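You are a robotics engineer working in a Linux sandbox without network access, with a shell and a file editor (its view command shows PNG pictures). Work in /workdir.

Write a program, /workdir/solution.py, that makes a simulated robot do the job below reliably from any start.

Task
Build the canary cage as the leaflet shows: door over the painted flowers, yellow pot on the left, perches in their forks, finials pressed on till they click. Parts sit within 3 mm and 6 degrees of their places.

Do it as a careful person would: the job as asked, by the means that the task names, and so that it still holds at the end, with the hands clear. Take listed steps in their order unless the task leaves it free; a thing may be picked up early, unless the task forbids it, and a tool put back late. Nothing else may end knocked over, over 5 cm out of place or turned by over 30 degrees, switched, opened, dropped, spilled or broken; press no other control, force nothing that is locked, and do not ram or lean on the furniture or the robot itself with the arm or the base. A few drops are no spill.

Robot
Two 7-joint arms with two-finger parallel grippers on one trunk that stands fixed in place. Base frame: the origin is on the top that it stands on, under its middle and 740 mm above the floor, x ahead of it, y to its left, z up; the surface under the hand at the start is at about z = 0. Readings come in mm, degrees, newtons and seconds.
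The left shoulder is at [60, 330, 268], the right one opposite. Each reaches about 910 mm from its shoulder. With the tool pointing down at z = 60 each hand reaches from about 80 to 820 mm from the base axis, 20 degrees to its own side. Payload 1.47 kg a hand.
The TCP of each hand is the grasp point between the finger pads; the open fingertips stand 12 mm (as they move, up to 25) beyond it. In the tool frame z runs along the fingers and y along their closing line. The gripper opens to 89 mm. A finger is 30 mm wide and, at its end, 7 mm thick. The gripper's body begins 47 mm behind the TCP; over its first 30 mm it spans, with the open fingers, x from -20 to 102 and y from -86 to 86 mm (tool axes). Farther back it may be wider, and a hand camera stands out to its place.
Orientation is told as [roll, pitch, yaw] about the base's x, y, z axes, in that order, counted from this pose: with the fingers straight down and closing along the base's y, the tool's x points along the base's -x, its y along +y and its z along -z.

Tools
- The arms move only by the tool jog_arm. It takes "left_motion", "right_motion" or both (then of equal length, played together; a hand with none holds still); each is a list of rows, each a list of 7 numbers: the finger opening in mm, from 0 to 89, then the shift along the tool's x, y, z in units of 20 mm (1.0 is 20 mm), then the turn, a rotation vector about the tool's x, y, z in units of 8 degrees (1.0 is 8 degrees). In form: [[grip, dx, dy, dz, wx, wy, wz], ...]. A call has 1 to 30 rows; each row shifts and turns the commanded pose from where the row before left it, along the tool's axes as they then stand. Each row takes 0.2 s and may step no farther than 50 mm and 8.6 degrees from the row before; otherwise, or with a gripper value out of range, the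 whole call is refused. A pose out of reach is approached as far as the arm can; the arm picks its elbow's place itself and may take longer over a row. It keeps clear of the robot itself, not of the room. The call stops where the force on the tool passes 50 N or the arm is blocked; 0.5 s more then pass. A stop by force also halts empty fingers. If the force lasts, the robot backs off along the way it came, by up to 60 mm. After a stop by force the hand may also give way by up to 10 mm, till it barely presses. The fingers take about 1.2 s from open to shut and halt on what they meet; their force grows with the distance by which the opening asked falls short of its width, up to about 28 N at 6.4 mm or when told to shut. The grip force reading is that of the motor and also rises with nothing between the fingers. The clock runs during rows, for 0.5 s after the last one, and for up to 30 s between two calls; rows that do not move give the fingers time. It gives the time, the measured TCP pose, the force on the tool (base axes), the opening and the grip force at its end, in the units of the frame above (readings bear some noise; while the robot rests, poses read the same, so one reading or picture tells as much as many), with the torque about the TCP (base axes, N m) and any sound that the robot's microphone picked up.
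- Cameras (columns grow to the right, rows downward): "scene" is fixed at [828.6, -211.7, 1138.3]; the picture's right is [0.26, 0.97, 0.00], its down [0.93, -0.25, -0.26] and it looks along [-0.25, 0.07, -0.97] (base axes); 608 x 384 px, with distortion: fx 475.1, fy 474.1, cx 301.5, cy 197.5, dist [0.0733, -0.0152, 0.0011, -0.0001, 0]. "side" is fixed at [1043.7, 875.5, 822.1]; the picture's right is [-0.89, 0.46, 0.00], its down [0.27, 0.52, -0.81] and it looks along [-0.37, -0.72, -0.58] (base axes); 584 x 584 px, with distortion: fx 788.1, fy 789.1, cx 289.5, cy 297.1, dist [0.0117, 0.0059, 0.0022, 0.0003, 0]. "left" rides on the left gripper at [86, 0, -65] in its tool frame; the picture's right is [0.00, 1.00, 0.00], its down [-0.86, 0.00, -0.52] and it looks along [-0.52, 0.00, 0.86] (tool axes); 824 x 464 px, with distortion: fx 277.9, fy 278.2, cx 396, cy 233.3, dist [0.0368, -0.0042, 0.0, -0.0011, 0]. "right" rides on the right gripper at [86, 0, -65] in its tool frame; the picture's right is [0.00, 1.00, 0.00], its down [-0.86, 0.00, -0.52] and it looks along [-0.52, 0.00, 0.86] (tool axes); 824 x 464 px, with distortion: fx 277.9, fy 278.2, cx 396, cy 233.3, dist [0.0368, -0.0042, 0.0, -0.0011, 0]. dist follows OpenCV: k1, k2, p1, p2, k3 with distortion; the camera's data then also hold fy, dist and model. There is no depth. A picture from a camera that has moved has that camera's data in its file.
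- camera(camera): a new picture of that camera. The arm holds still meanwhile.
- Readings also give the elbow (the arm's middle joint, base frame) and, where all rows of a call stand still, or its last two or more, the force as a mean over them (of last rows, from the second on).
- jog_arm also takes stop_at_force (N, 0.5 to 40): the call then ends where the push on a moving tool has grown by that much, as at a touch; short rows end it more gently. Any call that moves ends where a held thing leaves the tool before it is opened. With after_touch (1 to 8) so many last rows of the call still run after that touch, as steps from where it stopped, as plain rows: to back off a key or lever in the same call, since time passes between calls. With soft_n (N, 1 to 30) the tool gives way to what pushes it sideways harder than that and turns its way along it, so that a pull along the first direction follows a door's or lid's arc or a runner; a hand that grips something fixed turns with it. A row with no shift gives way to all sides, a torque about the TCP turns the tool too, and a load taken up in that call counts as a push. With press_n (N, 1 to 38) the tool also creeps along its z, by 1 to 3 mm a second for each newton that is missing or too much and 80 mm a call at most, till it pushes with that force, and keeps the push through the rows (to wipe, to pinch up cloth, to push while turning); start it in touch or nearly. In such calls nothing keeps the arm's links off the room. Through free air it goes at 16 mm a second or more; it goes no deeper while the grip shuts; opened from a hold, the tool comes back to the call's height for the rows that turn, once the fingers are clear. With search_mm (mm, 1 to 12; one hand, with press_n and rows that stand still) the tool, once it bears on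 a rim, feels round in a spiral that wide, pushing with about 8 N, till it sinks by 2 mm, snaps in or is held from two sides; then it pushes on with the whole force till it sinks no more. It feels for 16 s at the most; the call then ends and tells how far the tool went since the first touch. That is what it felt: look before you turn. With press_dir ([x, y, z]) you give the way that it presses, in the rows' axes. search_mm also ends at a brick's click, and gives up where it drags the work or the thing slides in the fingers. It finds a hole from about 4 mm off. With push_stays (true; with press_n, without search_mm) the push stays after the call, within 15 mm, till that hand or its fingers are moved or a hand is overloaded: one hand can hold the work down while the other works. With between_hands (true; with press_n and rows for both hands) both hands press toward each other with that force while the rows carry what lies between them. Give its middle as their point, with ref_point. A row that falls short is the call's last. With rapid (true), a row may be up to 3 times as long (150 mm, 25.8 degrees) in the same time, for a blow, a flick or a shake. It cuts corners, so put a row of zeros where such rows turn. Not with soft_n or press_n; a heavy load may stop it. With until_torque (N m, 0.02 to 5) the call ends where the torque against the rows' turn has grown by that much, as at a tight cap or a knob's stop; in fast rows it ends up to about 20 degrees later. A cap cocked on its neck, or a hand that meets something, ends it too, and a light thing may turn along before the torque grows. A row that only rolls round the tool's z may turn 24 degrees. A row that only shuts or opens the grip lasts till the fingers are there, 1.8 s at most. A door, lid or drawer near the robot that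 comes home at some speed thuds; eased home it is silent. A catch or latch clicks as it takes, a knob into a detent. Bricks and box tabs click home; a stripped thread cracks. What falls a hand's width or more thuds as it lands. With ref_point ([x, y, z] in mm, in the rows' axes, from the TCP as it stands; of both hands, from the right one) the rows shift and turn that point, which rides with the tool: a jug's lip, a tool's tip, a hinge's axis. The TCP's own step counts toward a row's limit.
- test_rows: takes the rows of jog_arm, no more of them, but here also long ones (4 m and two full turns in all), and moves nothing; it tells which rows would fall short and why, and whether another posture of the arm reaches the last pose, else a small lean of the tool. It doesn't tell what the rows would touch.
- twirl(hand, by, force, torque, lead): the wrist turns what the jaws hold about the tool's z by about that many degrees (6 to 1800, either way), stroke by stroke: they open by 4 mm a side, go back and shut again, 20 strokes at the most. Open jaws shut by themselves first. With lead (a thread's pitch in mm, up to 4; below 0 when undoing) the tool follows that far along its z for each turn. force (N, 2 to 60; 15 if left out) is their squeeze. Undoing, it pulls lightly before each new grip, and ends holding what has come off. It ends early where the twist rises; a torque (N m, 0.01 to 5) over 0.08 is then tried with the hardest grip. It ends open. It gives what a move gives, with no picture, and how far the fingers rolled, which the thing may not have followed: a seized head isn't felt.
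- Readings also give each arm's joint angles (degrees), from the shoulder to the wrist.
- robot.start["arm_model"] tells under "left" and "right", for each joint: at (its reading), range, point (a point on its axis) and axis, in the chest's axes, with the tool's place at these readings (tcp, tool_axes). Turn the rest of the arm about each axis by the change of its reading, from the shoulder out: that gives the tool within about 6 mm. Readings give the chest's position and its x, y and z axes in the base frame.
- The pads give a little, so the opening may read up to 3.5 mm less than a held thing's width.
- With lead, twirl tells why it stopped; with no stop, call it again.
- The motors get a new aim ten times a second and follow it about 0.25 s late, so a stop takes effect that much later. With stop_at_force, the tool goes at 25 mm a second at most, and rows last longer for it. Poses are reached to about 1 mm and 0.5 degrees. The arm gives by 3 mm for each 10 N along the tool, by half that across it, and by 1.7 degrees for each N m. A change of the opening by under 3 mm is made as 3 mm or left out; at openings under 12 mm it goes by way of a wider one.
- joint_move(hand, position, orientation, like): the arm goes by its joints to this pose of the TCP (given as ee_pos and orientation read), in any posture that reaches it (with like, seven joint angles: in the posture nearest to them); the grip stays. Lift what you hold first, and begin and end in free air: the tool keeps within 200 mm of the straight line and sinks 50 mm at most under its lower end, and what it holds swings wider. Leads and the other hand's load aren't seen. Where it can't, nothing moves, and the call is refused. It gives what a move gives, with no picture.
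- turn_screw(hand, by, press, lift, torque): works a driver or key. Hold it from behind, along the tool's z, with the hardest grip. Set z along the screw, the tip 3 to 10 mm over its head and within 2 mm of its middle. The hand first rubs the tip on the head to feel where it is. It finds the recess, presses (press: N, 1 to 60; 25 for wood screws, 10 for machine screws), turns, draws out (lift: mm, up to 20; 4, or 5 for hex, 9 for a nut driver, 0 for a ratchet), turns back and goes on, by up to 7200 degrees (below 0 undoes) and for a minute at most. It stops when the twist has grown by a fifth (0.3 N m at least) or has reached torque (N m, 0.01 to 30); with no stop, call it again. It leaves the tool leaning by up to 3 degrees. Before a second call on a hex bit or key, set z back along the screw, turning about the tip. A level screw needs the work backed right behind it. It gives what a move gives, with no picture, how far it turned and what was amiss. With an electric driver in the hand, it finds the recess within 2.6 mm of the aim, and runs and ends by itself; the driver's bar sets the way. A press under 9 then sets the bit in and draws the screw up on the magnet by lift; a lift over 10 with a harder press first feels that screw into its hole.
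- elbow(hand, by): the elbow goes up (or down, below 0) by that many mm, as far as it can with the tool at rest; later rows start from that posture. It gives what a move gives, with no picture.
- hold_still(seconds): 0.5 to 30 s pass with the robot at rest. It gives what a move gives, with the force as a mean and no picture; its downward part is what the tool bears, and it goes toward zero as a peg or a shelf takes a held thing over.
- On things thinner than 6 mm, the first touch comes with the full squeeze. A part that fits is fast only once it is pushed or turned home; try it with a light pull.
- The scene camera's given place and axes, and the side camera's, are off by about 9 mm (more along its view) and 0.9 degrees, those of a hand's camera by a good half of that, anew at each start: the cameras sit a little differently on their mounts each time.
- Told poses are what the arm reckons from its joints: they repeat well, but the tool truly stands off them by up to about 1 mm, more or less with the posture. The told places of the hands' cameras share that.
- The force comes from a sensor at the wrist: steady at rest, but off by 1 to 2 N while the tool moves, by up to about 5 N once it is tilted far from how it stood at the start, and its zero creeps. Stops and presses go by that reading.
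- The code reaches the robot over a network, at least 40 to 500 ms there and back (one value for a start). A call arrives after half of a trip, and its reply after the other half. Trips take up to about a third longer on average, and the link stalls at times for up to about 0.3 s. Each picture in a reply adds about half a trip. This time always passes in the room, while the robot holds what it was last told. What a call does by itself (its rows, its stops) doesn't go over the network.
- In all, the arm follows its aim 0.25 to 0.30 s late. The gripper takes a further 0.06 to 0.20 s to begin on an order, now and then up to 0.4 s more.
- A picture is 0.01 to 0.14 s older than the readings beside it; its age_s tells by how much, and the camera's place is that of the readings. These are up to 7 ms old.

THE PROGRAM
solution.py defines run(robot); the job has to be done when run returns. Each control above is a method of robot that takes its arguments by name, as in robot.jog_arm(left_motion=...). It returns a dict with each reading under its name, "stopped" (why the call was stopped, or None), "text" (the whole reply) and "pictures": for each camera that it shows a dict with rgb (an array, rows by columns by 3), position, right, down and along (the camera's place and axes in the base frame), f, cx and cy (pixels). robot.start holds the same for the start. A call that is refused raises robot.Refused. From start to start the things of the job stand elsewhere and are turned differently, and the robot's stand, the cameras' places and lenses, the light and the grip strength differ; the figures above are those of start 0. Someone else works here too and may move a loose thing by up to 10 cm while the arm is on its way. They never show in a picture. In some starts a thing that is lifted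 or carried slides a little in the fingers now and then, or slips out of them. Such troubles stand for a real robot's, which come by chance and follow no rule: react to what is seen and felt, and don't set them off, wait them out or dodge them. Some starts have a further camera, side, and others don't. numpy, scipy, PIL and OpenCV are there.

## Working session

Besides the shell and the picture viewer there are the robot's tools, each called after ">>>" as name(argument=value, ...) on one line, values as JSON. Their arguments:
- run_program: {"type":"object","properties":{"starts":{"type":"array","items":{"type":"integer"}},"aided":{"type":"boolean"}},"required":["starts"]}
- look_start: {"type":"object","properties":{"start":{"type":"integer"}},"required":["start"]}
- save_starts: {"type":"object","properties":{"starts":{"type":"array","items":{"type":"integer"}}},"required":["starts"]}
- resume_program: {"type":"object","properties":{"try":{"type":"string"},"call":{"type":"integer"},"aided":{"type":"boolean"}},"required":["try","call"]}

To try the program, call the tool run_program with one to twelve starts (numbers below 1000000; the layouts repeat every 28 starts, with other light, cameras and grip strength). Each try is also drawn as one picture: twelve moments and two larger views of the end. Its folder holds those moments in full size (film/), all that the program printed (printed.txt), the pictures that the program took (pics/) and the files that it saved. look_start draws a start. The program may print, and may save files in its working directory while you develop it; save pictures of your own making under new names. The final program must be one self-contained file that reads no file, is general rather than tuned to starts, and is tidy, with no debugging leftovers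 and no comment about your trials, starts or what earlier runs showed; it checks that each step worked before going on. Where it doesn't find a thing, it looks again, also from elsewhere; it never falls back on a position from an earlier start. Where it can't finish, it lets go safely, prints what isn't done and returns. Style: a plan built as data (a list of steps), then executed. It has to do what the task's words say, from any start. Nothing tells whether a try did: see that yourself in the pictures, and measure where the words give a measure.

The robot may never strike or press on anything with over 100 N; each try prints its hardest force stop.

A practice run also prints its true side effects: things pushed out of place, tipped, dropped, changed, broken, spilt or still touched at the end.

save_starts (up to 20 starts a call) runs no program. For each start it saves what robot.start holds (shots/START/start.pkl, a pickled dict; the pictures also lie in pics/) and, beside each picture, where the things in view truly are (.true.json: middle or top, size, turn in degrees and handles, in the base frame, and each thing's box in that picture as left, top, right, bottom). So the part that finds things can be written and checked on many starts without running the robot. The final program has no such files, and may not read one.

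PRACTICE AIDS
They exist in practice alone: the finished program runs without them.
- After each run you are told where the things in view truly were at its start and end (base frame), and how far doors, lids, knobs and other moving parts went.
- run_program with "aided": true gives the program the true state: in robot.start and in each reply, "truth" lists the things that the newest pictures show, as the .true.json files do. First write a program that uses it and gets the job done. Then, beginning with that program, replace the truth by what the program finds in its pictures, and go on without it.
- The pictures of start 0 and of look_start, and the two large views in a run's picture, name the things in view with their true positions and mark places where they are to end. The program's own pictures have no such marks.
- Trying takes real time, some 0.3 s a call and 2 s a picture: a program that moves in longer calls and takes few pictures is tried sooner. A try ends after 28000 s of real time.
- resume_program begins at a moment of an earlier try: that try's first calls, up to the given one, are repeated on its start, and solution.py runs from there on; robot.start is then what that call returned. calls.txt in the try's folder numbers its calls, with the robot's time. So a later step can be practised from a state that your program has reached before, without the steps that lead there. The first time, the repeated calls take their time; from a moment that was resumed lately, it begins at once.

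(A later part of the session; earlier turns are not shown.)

```bash
cd /workdir && cat src/a_models.py
```

```text
"""Builds the canary cage with two arms.

The parts are found by matching their known shapes and colours to camera pictures.  The job is
a list of steps (see make_plan); each step is planned against what was seen, measured again just
before the fingers close and just before the part goes in, and checked afterwards.
Lengths are in mm, angles in degrees, and a pose is a 4 x 4 matrix in the robot's base frame.
"""
import copy
import itertools
import re
from contextlib import contextmanager, suppress
from dataclasses import dataclass, field
from functools import cache, cached_property, reduce

import cv2
import numpy as np
from scipy.ndimage import gaussian_filter
from scipy.optimize import least_squares
from scipy.spatial.transform import Rotation


class Trouble(Exception):
    """Something did not go as meant; the text says what."""


class NoWay(Trouble):
    """An arm can't get to a pose; it has not moved."""


class Lost(Trouble):
    """A thing is nowhere to be seen."""


class Slipped(Trouble):
    """The part has left the fingers."""


# ------------------------------------------------------------------------------------ geometry

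X, Y, Z = 0, 1, 2
inv = np.linalg.inv


def shift(x=0.0, y=0.0, z=0.0):
    """Translation; arrays of numbers give an array of poses."""
    offset = np.stack(np.broadcast_arrays(x, y, z), -1)
    pose = np.broadcast_to(np.eye(4), offset.shape[:-1] + (4, 4)).copy()
    pose[..., :3, 3] = offset
    return pose


def turn(axis, degrees):
    """Rotation about a coordinate axis; an array of angles gives an array of poses."""
    angle = np.radians(degrees)
    pose = np.broadcast_to(np.eye(4), np.shape(angle) + (4, 4)).copy()
    i, j = (axis + 1) % 3, (axis + 2) % 3
    pose[..., i, i] = pose[..., j, j] = np.cos(angle)
    pose[..., j, i] = np.sin(angle)
    pose[..., i, j] = -np.sin(angle)
    return pose


def flat(x, y, z=0.0, yaw=0.0):
    return shift(x, y, z) @ turn(Z, yaw)


def levelled(pose):
    """The pose on the table that is nearest to this one."""
    return flat(*pose[:2, 3], 0, np.degrees(np.arctan2(pose[Y, X], pose[X, X])))


def nudge(six):
    """The pose of a translation and a rotation vector."""
    pose = shift(*six[:3])
    pose[:3, :3] = Rotation.from_rotvec(six[3:6], degrees=True).as_matrix()
    return pose


def as_six(pose):
    return np.r_[pose[:3, 3], Rotation.from_matrix(pose[:3, :3]).as_rotvec(degrees=True)]


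def apply(pose, points):
    return points @ np.swapaxes(pose[..., :3, :3], -1, -2) + pose[..., None, :3, 3]


def norm(vectors):
    return np.linalg.norm(vectors, axis=-1)


def unit(vectors):
    return vectors / np.maximum(norm(vectors), 1e-9)[..., None]


def angle_between(a, b):
    return np.degrees(np.arccos(np.clip(np.sum(unit(a) * unit(b), -1), -1, 1)))


def grid(*values):
    return np.array(list(itertools.product(*values)), float)


@dataclass
class Solid:
    """A box, or a cylinder along its z."""
    pose: np.ndarray
    half: np.ndarray
    round: bool = False

    def moved(self, pose):
        return Solid(pose @ self.pose, self.half, self.round)

    def skin(self):
        x, y, z = self.half
        ring = circle(x, 0, count=12)[:, :3] if self.round else np.vstack(
            [corners(2 * x, 2 * y, 0), rectangle(2 * x, 2 * y, 0, spacing=12)[:, :3]])
        return apply(self.pose @ shift(z=np.linspace(-z, z, 2 + int(z / 6))), ring).reshape(-1, 3)


def box(length, width, low, high, x=0.0, y=0.0):
    return Solid(shift(x, y, (low + high) / 2), np.array([length, width, high - low]) / 2)


def cylinder(radius, low, high, x=0.0, y=0.0):
    return Solid(shift(x, y, (low + high) / 2), np.array([radius, radius, (high - low) / 2]), True)


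def slices(profile, step):
    """Cylinders that make up a surface turned about z."""
    radii, heights = np.array(profile).T
    cuts = np.linspace(heights[0], heights[-1], 2 + int(np.ptp(heights) / step))
    return [cylinder(np.interp((a + b) / 2, heights, radii), a - 0.4, b + 0.4)
            for a, b in zip(cuts, cuts[1:])]


def distance_to(solids, points):
    """Signed distance from each point to the nearest solid."""
    points = np.asarray(points, np.float32)
    nearest = np.full(points.shape[:-1], 1e4, np.float32)
    for solid in solids:
        pose = solid.pose.astype(np.float32)
        x, y, z = np.moveaxis(np.abs((points - pose[:3, 3]) @ pose[:3, :3]), -1, 0)
        a, b, c = solid.half.astype(np.float32)
        x, y = (np.hypot(x, y) - a, x - 1e4) if solid.round else (x - a, y - b)
        z = z - c
        outside = np.sqrt(np.maximum(x, 0) ** 2 + np.maximum(y, 0) ** 2 + np.maximum(z, 0) ** 2)
        nearest = np.minimum(nearest, outside + np.minimum(np.maximum(np.maximum(x, y), z), 0))
    return nearest


def hidden_by(solids, points, eye, grow=-0.55):
    """Which of the points a solid hides from the eye."""
    hidden = np.zeros(len(points), bool)
    for solid in solids:
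        start = (points - solid.pose[:3, 3]) @ solid.pose[:3, :3]
        way = (eye - points) @ solid.pose[:3, :3] + 1e-9
        half = solid.half + grow
        a, b = (-half - start) / way, (half - start) / way
        enter, leave = np.minimum(a, b).max(1), np.maximum(a, b).min(1)
        if solid.round:
            size = np.sum(way[:, :2] ** 2, 1)
            middle = -np.sum(start[:, :2] * way[:, :2], 1) / size
            spread = middle ** 2 - (np.sum(start[:, :2] ** 2, 1) - half[0] ** 2) / size
            spread = np.sqrt(np.maximum(spread, 0))
            enter, leave = np.maximum(enter, middle - spread), np.minimum(leave, middle + spread)
        hidden |= np.maximum(enter, 0) < np.minimum(leave, 1)
    return hidden


# ------------------------------------------------------------------------------------- gripper

DOWN = np.diag([-1.0, 1.0, -1.0, 1.0])      # the tool at roll, pitch and yaw 0
EYE = shift(86, 0, -65) @ turn(Y, -31.15) @ turn(Z, 90)      # a hand's camera in the tool frame


def fingertip(opening):
    """How far the fingertips stand beyond the TCP."""
    return np.sqrt(55 ** 2 - (opening / 2 - 9) ** 2) - 30.04


def gripper_spheres(opening):
    """Rows of x, y, z and radius that cover the hand; the radii include a safety margin."""
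    tip, y = fingertip(opening), opening / 2
    knuckle = 42 + 0.42 * opening, -46 - 0.2 * opening
    side = [(x, y + 3.5, tip - 3.5, 4.4) for x in (-12.5, -4, 4, 12.5)]
    side += [(x, y + 7, tip - z, 8.5) for x in (-9.5, 0, 9.5) for z in (15, 26, 37)]
    side += [(x, y + 9, tip - 52, 12) for x in (-7, 7)]
    side += [(0, (y + 9 + knuckle[0]) / 2, (tip - 50 + knuckle[1]) / 2, 14), (0, *knuckle, 17)]
    side += [(x, 40, -60, 18) for x in (-9, 25)] + [(8, 24, z, 35) for z in (-77, -110, -145)]
    middle = [(85, 0, -77, 29), (55, 0, -105, 18), (-42, 0, -97, 29), (-42, 0, -124, 29),
              (0, 0, -180, 52), (0, 0, -225, 55), (0, 0, -270, 55)]
    return np.vstack([side, np.array(side) * (1, -1, 1, 1), middle])


def finger_solids(opening):
    """What the hand's own camera sees of the fingers."""
    tip, solids = fingertip(opening), []
    for sign in (-1, 1):
        solids += [box(34, 9, tip - 45, tip + 1, y=sign * (opening / 2 + 3.5)),
                   box(34, 16, tip - 60, tip - 8, y=sign * (opening / 2 + 7)),
                   box(34, 46, tip - 90, tip - 48, y=sign * (opening / 2 + 23))]
    return solids


@dataclass
class Grasp:
    tool: np.ndarray        # the tool's pose in the part's frame
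    width: float            # of the part between the pads
    opening: float          # of the fingers on their way in and out
    cost: float = 0.0
    steady: bool = True     # good enough to fit the part into the cage with
    leeway: float = 0.0     # how much of the safety margin round the arm it may use up


def pinch(at, width, gap, *details):
    """The grasp that has its fingertips at the pose `at`."""
    return Grasp(at @ shift(z=-fingertip(width)), width, width + 2 * gap, *details)


def from_above(x, y, z, yaw, tilt=0.0):
    """Fingers down, the camera toward `yaw`; a tilt above 0 swings the camera upward."""
    return flat(x, y, z, yaw + 180) @ DOWN @ turn(Y, tilt)


# --------------------------------------------------------------------------------- part models

SOCKETS = ((-105, -70), (105, -70), (105, 70), (-105, 70))
MAT_SIZE = 340, 280
MAT_TOP, TRAY_FLOOR, BASE_TOP, POST_TOP, ROOF_TOP = 14.0, 27.5, 34.0, 175.0, 182.0
HALF_TURN = turn(Z, np.array([0, 180]))
ANY_TURN = turn(Z, np.arange(0, 360, 15))


def line(a, b, spacing=8.0):
    """Points along an edge, each followed by the edge's direction."""
    a, b = np.array(a, float), np.array(b, float)
    count = max(3, int(norm(b - a) / spacing))
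    along = (np.arange(count)[:, None] + 1) / (count + 1)
    return np.c_[a + (b - a) * along, np.tile(unit(b - a), (count, 1))]


def loop(corners, spacing=8.0):
    return np.vstack([line(a, b, spacing) for a, b in zip(corners, np.roll(corners, -1, 0))])


def corners(length, width, z, x=0.0, y=0.0):
    return np.array([(x + a * length / 2, y + b * width / 2, z)
                     for a, b in ((-1, -1), (1, -1), (1, 1), (-1, 1))])


def rectangle(length, width, z, x=0.0, y=0.0, spacing=8.0):
    return loop(corners(length, width, z, x, y), spacing)


def uprights(length, width, low, high, x=0.0, y=0.0, spacing=8.0):
    return np.vstack([line(p, p + (0, 0, high - low), spacing)
                      for p in corners(length, width, low, x, y)])


def circle(radius, z, x=0.0, y=0.0, count=24):
    a = np.arange(count) * 2 * np.pi / count
    return np.c_[x + radius * np.cos(a), y + radius * np.sin(a), z + 0 * a,
                 -np.sin(a), np.cos(a), 0 * a]


def marks(colour, weight, *groups):
    """Points that show a colour, or (with a weight below 0) that lie just beside it."""
    return colour, weight, np.vstack([points[:, :3] for points in groups])


@dataclass
class Model:
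    """Shape and looks of one kind of thing.  Its origin is the middle of its underside."""
    colours: tuple
    solids: list
    edges: list                                         # sharp edges, as from line()
    marks: list = field(default_factory=list)           # for finding it from afar
    profile: tuple = ()                                 # (r, z) points of a surface turned about z
    opaque: list = None                                 # where that differs from the solids
    plinth: int = 0                                     # so many of the solids are a mere mat
    rests: list = field(default_factory=lambda: [np.eye(4)])    # ways to lie on a level top
    grounds: tuple = (0.0, MAT_TOP)                     # heights of the tops it may lie on
    symmetry: np.ndarray = field(default_factory=lambda: np.eye(4)[None])
    flips: tuple = ()                                   # poses that look much the same, but are not
    grasps: list = field(default_factory=list)
    makeshifts: list = field(default_factory=list)      # grasps for where none of those fits
    round: bool = False
    sheet: object = None                                # of a panel: the model of it as seen edge on
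    tint: float = 0.8                                   # how much its colour counts at its edges
    faint: float = 0.0                                  # share of its edges that shade may hide
    sure: float = 0.68                                  # score from which it counts as recognised
    lift: float = 30.0                                  # rise that frees it from where it is kept
    play: tuple = (2, 0.5, 2, 0.7, 2, 0.7)              # how it may shift and turn in the fingers

    @cached_property
    def spheres(self):
        """Rows of x, y, z and radius that stand for the thing while it is carried."""
        rows = []
        for solid in self.solids:
            radius = solid.half.min()
            reach = solid.half - radius
            centres = grid(*[np.linspace(-r, r, 1 + int(np.ceil(r / 11))) for r in reach])
            grown = radius * (1.1 if solid.round else 1.3)
            rows.append(np.c_[apply(solid.pose, centres), np.full(len(centres), grown)])
        return np.vstack(rows)

    @cached_property
    def skin(self):
        """Points all over its surface."""
        return np.vstack([solid.skin() for solid in self.solids])

    @cached_property
    def middle(self):
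        return (self.spheres[:, :3].min(0) + self.spheres[:, :3].max(0)) / 2

    @cached_property
    def size(self):
        return 2 * (norm(self.spheres[:, :3] - self.middle) + self.spheres[:, 3]).max()


def base_model():
    return Model(
        ('green',), [box(250, 180, 0, 34)],
        [rectangle(250, 180, 34), rectangle(172, 102, 34), rectangle(250, 180, 0, spacing=20)]
        + [rectangle(21, 21, 34, x, y, spacing=4) for x, y in SOCKETS],
        [marks('green', 1, rectangle(230, 160, 34, spacing=20), rectangle(190, 120, 34, spacing=20)),
         marks('green', -0.7, rectangle(280, 210, 25, spacing=25)),
         marks('red', -0.7, grid((-60, 0, 60), (-35, 0, 35), [34]))],
        grounds=(0.0,), symmetry=HALF_TURN, lift=0.0,
        grasps=[pinch(from_above(x, y, 27, yaw + side), 39, 8)
                for x, y, yaw in ((0, 70.5, 0), (0, -70.5, 0), (105.5, 0, 90), (-105.5, 0, 90))
                for side in (0, 180)])


def tray_model():
    walls = [box(170, 1.5, 0, 18, y=s * 49.25) for s in (-1, 1)]
    walls += [box(1.5, 100, 0, 18, x=s * 84.25) for s in (-1, 1)]
    floor = np.vstack([grid(np.linspace(-72, 72, 9), (-36, -28, 28, 36), [6]),
                       grid((-55, -20, 0, 20, 55), (-8, 8), [6])])
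    beside = rectangle(196, 126, 10, spacing=16)
    return Model(
        ('sand', 'grey'),
        walls + [box(170, 100, 0, 3.5)] + [cylinder(21.5, 3.5, 12.3, x) for x in (-55, 55)],
        [rectangle(170, 100, 18), rectangle(167, 97, 3.5)]
        + [circle(r, 12.3, x) for x in (-55, 55) for r in (19, 21.5)],
        [marks('sand', 1, floor), marks('sand', -0.8, beside),
         marks('mat', 0.2, beside), marks('mat', -0.5, floor)],
        symmetry=HALF_TURN, lift=40.0, play=(2, 0.7, 2, 3, 2, 0.7),
        grasps=[pinch(from_above(x, -48.7, 5.5, yaw), 3, 6.5, abs(x) / 20)
                for yaw in (0, 180) for x in (0, -20, 20)],
        makeshifts=[pinch(from_above(x, -48.7, z + abs(tilt) / 4, yaw, tilt), 3, 4,
                          abs(x) / 20 + z / 2 + abs(tilt) / 10, True, 1.0)
                    for x, z, yaw, tilt in grid((0, -20, 20), (5.5, 8.5), (0, 180), (0, -12, 12))])


def roof_model():
    return Model(
        ('green', 'red'),
        [box(244, 174, 0, 7), box(180, 130, 7, 20), box(150, 108, 20, 35), box(110, 70, 35, 49),
         cylinder(13, 49, 74), box(28, 5, 74, 101)],
        [rectangle(244, 174, 7), rectangle(180, 130, 7, spacing=10)]
        + [circle(4, 7, x, y, 10) for x, y in SOCKETS],
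        [marks('red', 0.5, grid(np.linspace(-75, 75, 6), (-50, -25, 25, 50), [20])),
         marks('green', 0.5, rectangle(220, 156, 7, spacing=22)),
         marks('green', -0.4, rectangle(270, 200, 7, spacing=25))],
        opaque=[box(244, 174, 0, 7), box(150, 106, 7, 20), box(110, 72, 20, 35),
                box(80, 44, 35, 49), cylinder(13, 49, 74)],
        symmetry=HALF_TURN, lift=50.0, play=(2, 0.7, 2, 2, 3, 2),
        grasps=[pinch(from_above(0, 0, 57 + abs(tilt) / 6, yaw, tilt), 26, 9, abs(yaw) / 40)
                for yaw in (0, -25, 25) for tilt in (0, -15, 15)])


def about(height, turns):
    """Turns about a point on the z axis."""
    return shift(z=height) @ turns @ shift(z=-height)


def post_model():
    """The grooves are in the +x and +y faces."""
    groove = [line((5.4, -3.7, 165), (5.4, 3.7, 165))]
    groove += [line((5.4, y, 165), (10, y, 165)) for y in (-3.7, 3.7)]
    groove += [line((10, y, 28), (10, y, 165), 14) for y in (-3.7, 3.7)]
    rolls = turn(Z, np.arange(0, 360, 90))
    grasps = [pinch(from_above(0, 0, 152, yaw, tilt) @ shift(z=10), 20, 7, (tilt / 30) ** 2)
              for yaw, tilt in grid(range(0, 360, 90), range(-30, 31, 15))]
    grasps += [pinch(from_above(0, 0, z, yaw, tilt) @ shift(z=depth), 20, 6, 1 + abs(z - 70) / 60 - depth / 8, False)
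               for yaw, z, (tilt, depth) in itertools.product(
                   range(0, 360, 90), (25, 55, 85, 115, 145), ((90, 7), (-90, 7), (65, 1), (-65, 1), (115, 1), (-115, 1)))]
    return Model(
        ('wood',), [box(20, 20, 0, 165), cylinder(3, 165, 184)],
        [rectangle(20, 20, 165, spacing=2.5), rectangle(20, 20, 2, spacing=2.5),
         uprights(20, 20, 2, 165)] + groove + [edge[:, [1, 0, 2, 4, 3, 5]] for edge in groove],
        [marks('wood', 1, grid([0], [0], np.linspace(8, 158, 16))),
         marks('wood', -0.7, grid((-19, 19), (-19, 19), np.linspace(8, 158, 6)),
               grid([0], [0], (-10, -18)))],
        profile=((3, 166), (3, 180)), rests=[np.eye(4), shift(z=10) @ turn(Y, 90)],
        flips=(*rolls[1:], *about(82.5, turn(X, 180) @ rolls)),
        tint=0.3, sure=0.45, lift=36.0, play=(1.5, 0.4, 1.5, 0.5, 1, 0.7), grasps=grasps)


def panel_grasps(end, forks):
    """Grasps on a panel; the steady ones are on its top rail and let the camera see its foot."""
    grasps = []
    for yaw, x, depth, tilt in grid((0, 180), (0, 28, 48, 68), (19, 32), range(-40, 41, 10)):
        at = turn(Z, yaw) @ from_above(x, 0, 134, 0, tilt) @ shift(z=depth - 6)
        grasp = pinch(at, 6, 7, (tilt / 25) ** 2 + (x / 70) ** 2 + (depth - 19) / 60)
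        eye = turn(Z, yaw) @ grasp.tool @ EYE
        foot = apply(inv(eye), np.array([[end, 0, 0]]))[0]
        on_pads = x < end - 26 and depth + abs(tilt) / 2.5 < 45
        if on_pads and eye[X, 3] > end + 8 and -0.75 < foot[Y] / foot[Z] < 0.1:
            grasps.append(grasp)
    # By the faces, at any edge.
    for side, along, yaw, tilt in grid(range(0, 360, 90), np.linspace(-1, 1, 5), (0, 180), range(-50, 51, 25)):
        half, out = (70, end) if side % 180 else (end, 70)
        at = shift(z=70) @ turn(Y, side) @ from_above(along * (half - 14), 0, out - 6, yaw, tilt)
        grasp = pinch(at @ shift(z=8), 6, 4, 1 + abs(along) / 2 + abs(tilt) / 60, False)
        hand = gripper_spheres(grasp.opening)
        if np.all(distance_to([box(2 * end, 6, 0, 140)], apply(grasp.tool, hand[:, :3])) > hand[:, 3]):
            grasps.append(grasp)
    # Through the bars by a stile, or by a fork, for when it lies flat.
    for x, z, face, yaw, depth in grid((6 - end, end - 6), (38, 102), (90, -90), (90, -90), (1.5, 4.5)):
        at = shift(x, 0, z) @ turn(X, face) @ from_above(0, 0, -depth, yaw)
        grasps.append(pinch(at, 12, 1.7, 4 - depth / 2, False))
    for x, yaw in grid((-44, 44), (90, -90)) if forks else ():
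        grasps.append(pinch(shift(x, 0, 72) @ turn(X, -90) @ from_above(0, 0, 5.5, yaw), 21, 6, 1, False))
    return grasps


def panel_model(length, forks):
    """The forks stand out of the +y face."""
    end = length / 2
    frame = [box(12, 6, 0, 140, x=s * (end - 6)) for s in (-1, 1)]
    frame += [box(length, 6, z, z + 12) for z in (0, 64, 128)]
    holders = [box(21, 14, 63, 81, x, 10) for x in (-44, 44) if forks]
    edges = []
    for y in (-3, 3):
        edges += [line((12 - end, y, z), (end - 12, y, z)) for z in (0, 128, 140)]
        edges += [line((x, y, 3), (x, y, 137)) for x in (-end, end)]
    edges += [line((x, -3.5, z), (x, 3.5, z), 1.2) for x in (-end, end) for z in (2, 138)]
    edges += [line((x + side, 4, z), (x + side, 17, z), 2)
              for x, side, z in grid((-44, 44), (-10.5, 10.5), (63, 81)) if forks]
    edges += [line((x, y, z + 2), (x, y, z + 48), 12) for x, y, z in grid((12 - end, end - 12), (-3, 3), (12, 76))]
    edges += [line((12 - end, y, z), (end - 12, y, z), 16 if z < 60 else 6)
              for y, z in grid((-3, 3), (12, 64, 76))]
    rails = np.vstack([grid(np.linspace(6 - end, end - 6, 9), [0], (6, 70, 134)),
                       grid((6 - end, end - 6), [0], (22, 38, 54, 86, 102, 118))])
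    around = apply(shift(z=70) @ turn(X, 90), rectangle(length + 20, 160, 0, spacing=30)[:, :3])
    windows = grid(np.linspace(26 - end, end - 26, 5), [0], (26, 50, 90, 114))
    spins = turn(Y, np.array([0, 180] if forks else [0, 90, 180, 270]))
    feet = [line((x, y, 0), (x, y, 90), 2) for x, y in grid((-end, end), (-3, 3))]
    feet += [line((x, -3, 0), (x, 3, 0), 0.8) for x in (-end, end)]
    return Model(
        ('wood',), [box(length, 6, 0, 140)] + holders, edges,
        [marks('wood', 1, rails), marks('wood', -0.6, around, windows)]
        + [marks('green', 0.45, grid((-52, -36, 36, 52), (8, 14), (66, 78)))] * forks,
        opaque=frame + holders,
        symmetry=np.eye(4)[None] if forks else HALF_TURN,
        flips=(*about(70, spins[1:]), *about(70, spins @ turn(Z, 180))[:2 * forks]),
        sheet=Model(('wood',), [box(length, 6, 0, 140)], feet, tint=0.4),
        tint=0.3, sure=0.4, play=(1, 0.4, 0.5, 0.9, 0.2, 0.1),
        grasps=panel_grasps(end, forks))


def perch_model():
    """Its z runs along the stick, from the middle."""
    rolls = turn(Z, np.arange(0, 360, 10))
    return Model(
        ('bark',), [cylinder(6, -65, 65)], [circle(6, z, count=16) for z in (-65, 65)],
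        [marks('bark', 1, grid([0], [0], np.linspace(-60, 60, 14))),
         marks('bark', -0.7, grid([0], (-12, 12), np.linspace(-60, 60, 7)),
               grid([0], [0], (-78, -72, 72, 78)))],
        profile=((6, -65), (6, 65)),
        rests=[shift(z=6) @ turn(Y, -90)], round=True, tint=0.5, faint=0.14,
        play=(1.5, 0.4, 1, 0.5, 1, 0.5),
        symmetry=np.vstack([rolls, turn(X, 180) @ rolls]),
        grasps=[pinch(turn(Y, 90) @ from_above(0, 0, 0, 0, tilt) @ shift(z=depth), 12, 4,
                      (tilt / 20) ** 2 + (8 - depth) / 5)
                for tilt in (0, -12, 12, -24, 24) for depth in (7, 4)])


def lathe_grasps(width, length, gap, heights):
    """Grasps on a round part: end to end, or across it with the fingertips at one of the heights."""
    ends = shift(z=length / 2) @ turn(X, 90)
    grasps = [pinch(ends @ from_above(0, 0, -0.28 * width, yaw), length, gap, 2.5, False) for yaw in (0, 180)]
    for tilt, height, aside in grid(range(-60, 61, 15), heights, (-9, -4, 0, 4, 9)):
        cost = (height - heights[0]) / 10 + (aside / 14) ** 2 + abs(tilt) / 80
        if tilt or not aside:
            at = from_above(0, 0, height, 0, tilt) @ shift(x=aside)
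            grasps.append(pinch(at, width, gap, cost, abs(tilt) <= 45))
    for tilt, depth in grid((-120, -105, -90, -75, 75, 90, 105, 120), (0.22 * width, 0.3 * width)):
        at = from_above(0, 0, heights[1], 0, tilt) @ shift(z=depth)
        grasps.append(pinch(at, width, gap, 1.2 - depth / width, False))
    return grasps


def corner_grasps(width, length, heights):
    """Scanter grasps on a round part, for tight places: barely open, with any part of the pads."""
    axes = [(from_above(0, 0, height, 0, tilt), width, 0) for tilt, height in grid(range(-135, 136, 15), heights)]
    axes += [(shift(z=length / 2) @ turn(X, 90) @ from_above(0, 0, 0, yaw), length, 1) for yaw in (0, 180)]
    return [pinch(turn(Z, roll) @ at @ shift(aside, 0, depth + deeper), span, 3,
                  3 + abs(aside) / 12 - depth / 4, False, 2.0)
            for at, span, deeper in axes
            for roll, aside, depth in grid((0, 7.5), range(-12, 13, 6), (2.2, 4.5))]


def pot_model(colour):
    return Model(
        (colour,), [cylinder(18, 0, 30)], [circle(17, 0), circle(18, 30, count=40), circle(15, 30, count=40)],
        [marks(colour, 1, circle(16, 29, count=12), circle(13, 23, count=8), circle(13, 12, count=8)),
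         marks(colour, -0.6, circle(28, 15, count=12), grid([0], [0], (-14, 44)))],
        profile=((17.3, 1), (18, 30)), opaque=slices(((17, 0), (18, 30)), 8),
        rests=[np.eye(4), shift(z=18) @ turn(Y, -90), shift(z=30) @ turn(Y, 180)],
        flips=(about(15, turn(X, 180)),),
        round=True, tint=0.2, symmetry=ANY_TURN, lift=40.0, play=(1.2, 0.5, 1.2, 0.7, 1.2, 0.7),
        grasps=lathe_grasps(36, 30, 7, (12, 16, 20)), makeshifts=corner_grasps(36, 30, (10, 20)))


def finial_model():
    profile = (8.7, 0), (8.4, 14), (6, 18.3), (7.3, 21.5), (0.6, 29)
    return Model(
        ('white',), [cylinder(9, 0, 17), cylinder(6, 17, 28)], [circle(4, 0, count=12)],
        [marks('white', 1, grid((-4, 4), (-4, 4), (3, 8, 13)), grid([0], [0], (19, 23))),
         marks('white', -0.8, circle(15, 8, count=10), circle(12, 24, count=6),
               grid([0], [0], (-8, 36)))],
        profile=profile, opaque=slices(profile, 1.5),
        rests=[np.eye(4), shift(z=9) @ turn(Y, -90)], round=True, symmetry=ANY_TURN, lift=40.0,
        flips=(about(13, turn(X, 180)),), faint=0.14, play=(0.8, 0.4, 0.8, 1, 0.8, 0.7),
        grasps=lathe_grasps(18, 29, 5, (3, 6, 9)), makeshifts=corner_grasps(18, 29, (5, 11)))


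def fingers_model():
    """The outlines of the wide open fingertips, in the tool frame."""
    edges = [line((13.1, s * 47, 12), (13.1, s * 52, 12), 0.5) for s in (-1, 1)]
    edges += [line((-6, s * 44.95, 11), (11, s * 44.95, 11), 1.5) for s in (-1, 1)]
    return Model(('black',), [], edges)


FINGERS = fingers_model()
POST, PERCH, FINIAL = post_model(), perch_model(), finial_model()
LONG_PANEL, END_PANEL = panel_model(197, True), panel_model(127, False)

# The kit board: a mat with racks that keep the wooden parts.
RACKED = (
    [(f'post {i + 1}', POST, flat(25 - 55 * i, 118, MAT_TOP, 90)) for i in range(4)]
    + [('back panel', LONG_PANEL, flat(-50, -40, MAT_TOP, -90)),
       ('end panel 1', END_PANEL, flat(-148, -5, MAT_TOP, 90)),
       ('end panel 2', END_PANEL, flat(-100, -5, MAT_TOP, 90)),
       ('door panel', LONG_PANEL, flat(5, -40, MAT_TOP, 90))]
    + [(f'perch {i + 1}', PERCH, flat(55 + 43 * i, -70, 28, 90) @ turn(Y, -90)) for i in range(2)])


def board_model():
    racks = [(201, 36, 34, -57.5, 118), (23, 138, 28, -148, -5), (23, 138, 28, -100, -5),
             (23, 208, 28, -50, -40), (23, 208, 28, 5, -40)]
    cradles = [box(21, 8, MAT_TOP, 28, x, -70 + y) for x in (55, 98) for y in (-45, 45)]
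    bare = np.vstack([grid((120, 140, 160), np.linspace(-140, 140, 8), [MAT_TOP]),
                      grid((-160, -120, -80), (-140, -100), [MAT_TOP])])
    return Model(
        ('mat', 'wood'),
        [box(340, 300, 0, MAT_TOP)] + [box(a, b, MAT_TOP, z, x, y) for a, b, z, x, y in racks]
        + cradles,
        [rectangle(340, 300, MAT_TOP)] + [rectangle(*rack, spacing=12) for rack in racks],
        [marks('mat', 0.6, bare), marks('mat', -0.6, rectangle(366, 326, 7, spacing=30)),
         marks('wood', 0.4, *[rectangle(a - 8, b - 8, z, x, y, 40) for a, b, z, x, y in racks])],
        tint=0.5, plinth=1, grounds=(0.0,))


def mat_model():
    """The mat on which roof, tray and finials are laid out."""
    top = grid(np.linspace(-160, 160, 12), np.linspace(-130, 130, 10), [12])
    return Model(
        ('mat',), [box(*MAT_SIZE, 0, MAT_TOP)], [rectangle(*MAT_SIZE, MAT_TOP)],
        [marks('mat', 2.5, top), marks('table', -0.6, top, rectangle(325, 265, 12, spacing=12)),
         marks('mat', -1, rectangle(366, 306, 7, spacing=20))],
        grounds=(0.0,), symmetry=HALF_TURN)


def leaflet_model():
    """A sloping sheet on a flat foot; it may also have tipped over backward."""
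    slope = shift(z=3.5) @ turn(X, 61.2)
    columns, rows = np.array([-153, -51, 51, 153]), np.array([45, 132, 218])
    margins = np.vstack([grid(np.r_[columns - 46, 204], range(12, 290, 30), [0]),
                         grid(columns, (6, 96, 185, 292), [0])])
    return Model(
        ('paper',), [box(430, 309, -12, 4, y=151.5).moved(slope), box(430, 200, -4, 6, y=96)],
        [loop(apply(slope, corners(421, 303, 0, y=151.5)), 12), rectangle(421, 189, 3, y=94.5, spacing=12)],
        [marks('paper', 0.6, apply(slope, margins)),
         marks('paper', -0.3, apply(slope, grid(columns, rows, [0]))),
         marks('paper', -0.6, apply(slope, rectangle(456, 335, 0, y=151.5, spacing=30)[:, :3])),
         marks('red', 0.2, apply(slope, grid((128, 140, 166, 178), (30, 45, 60), [0])))],
        opaque=[box(421, 303, -2, 0, y=151.5).moved(slope), box(421, 189, 0, 3, y=94.5)],
        rests=[np.eye(4), shift(z=203) @ turn(X, -103)], grounds=(0.0,), tint=0.3)


class Part:
    """One thing in the room.  It rides on its holder: another part, an arm or nothing."""

    def __init__(self, name, model):
        self.name, self.model = name, model
        self.holder = self.local = None
        self.trace = None       # once it is lost: the pose that it last had

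    @property
    def known(self):
        return self.local is not None

    @property
    def pose(self):
        return self.local if self.holder is None else self.holder.pose @ self.local

    @pose.setter
    def pose(self, pose):
        self.local = pose if self.holder is None else inv(self.holder.pose) @ pose

    def put(self, pose, holder=None):
        self.holder = holder
        self.pose = pose

    def lose(self):
        if self.known:
            self.trace = self.pose
        self.holder = self.local = None

    @property
    def middle(self):
        return apply(self.pose, self.model.middle[None])[0]

    @property
    def bottom(self):
        return apply(self.pose, self.model.skin)[:, Z].min()

    def solids(self, opaque=False):
        pose = self.pose
        return [s.moved(pose) for s in (opaque and self.model.opaque or self.model.solids)]
```

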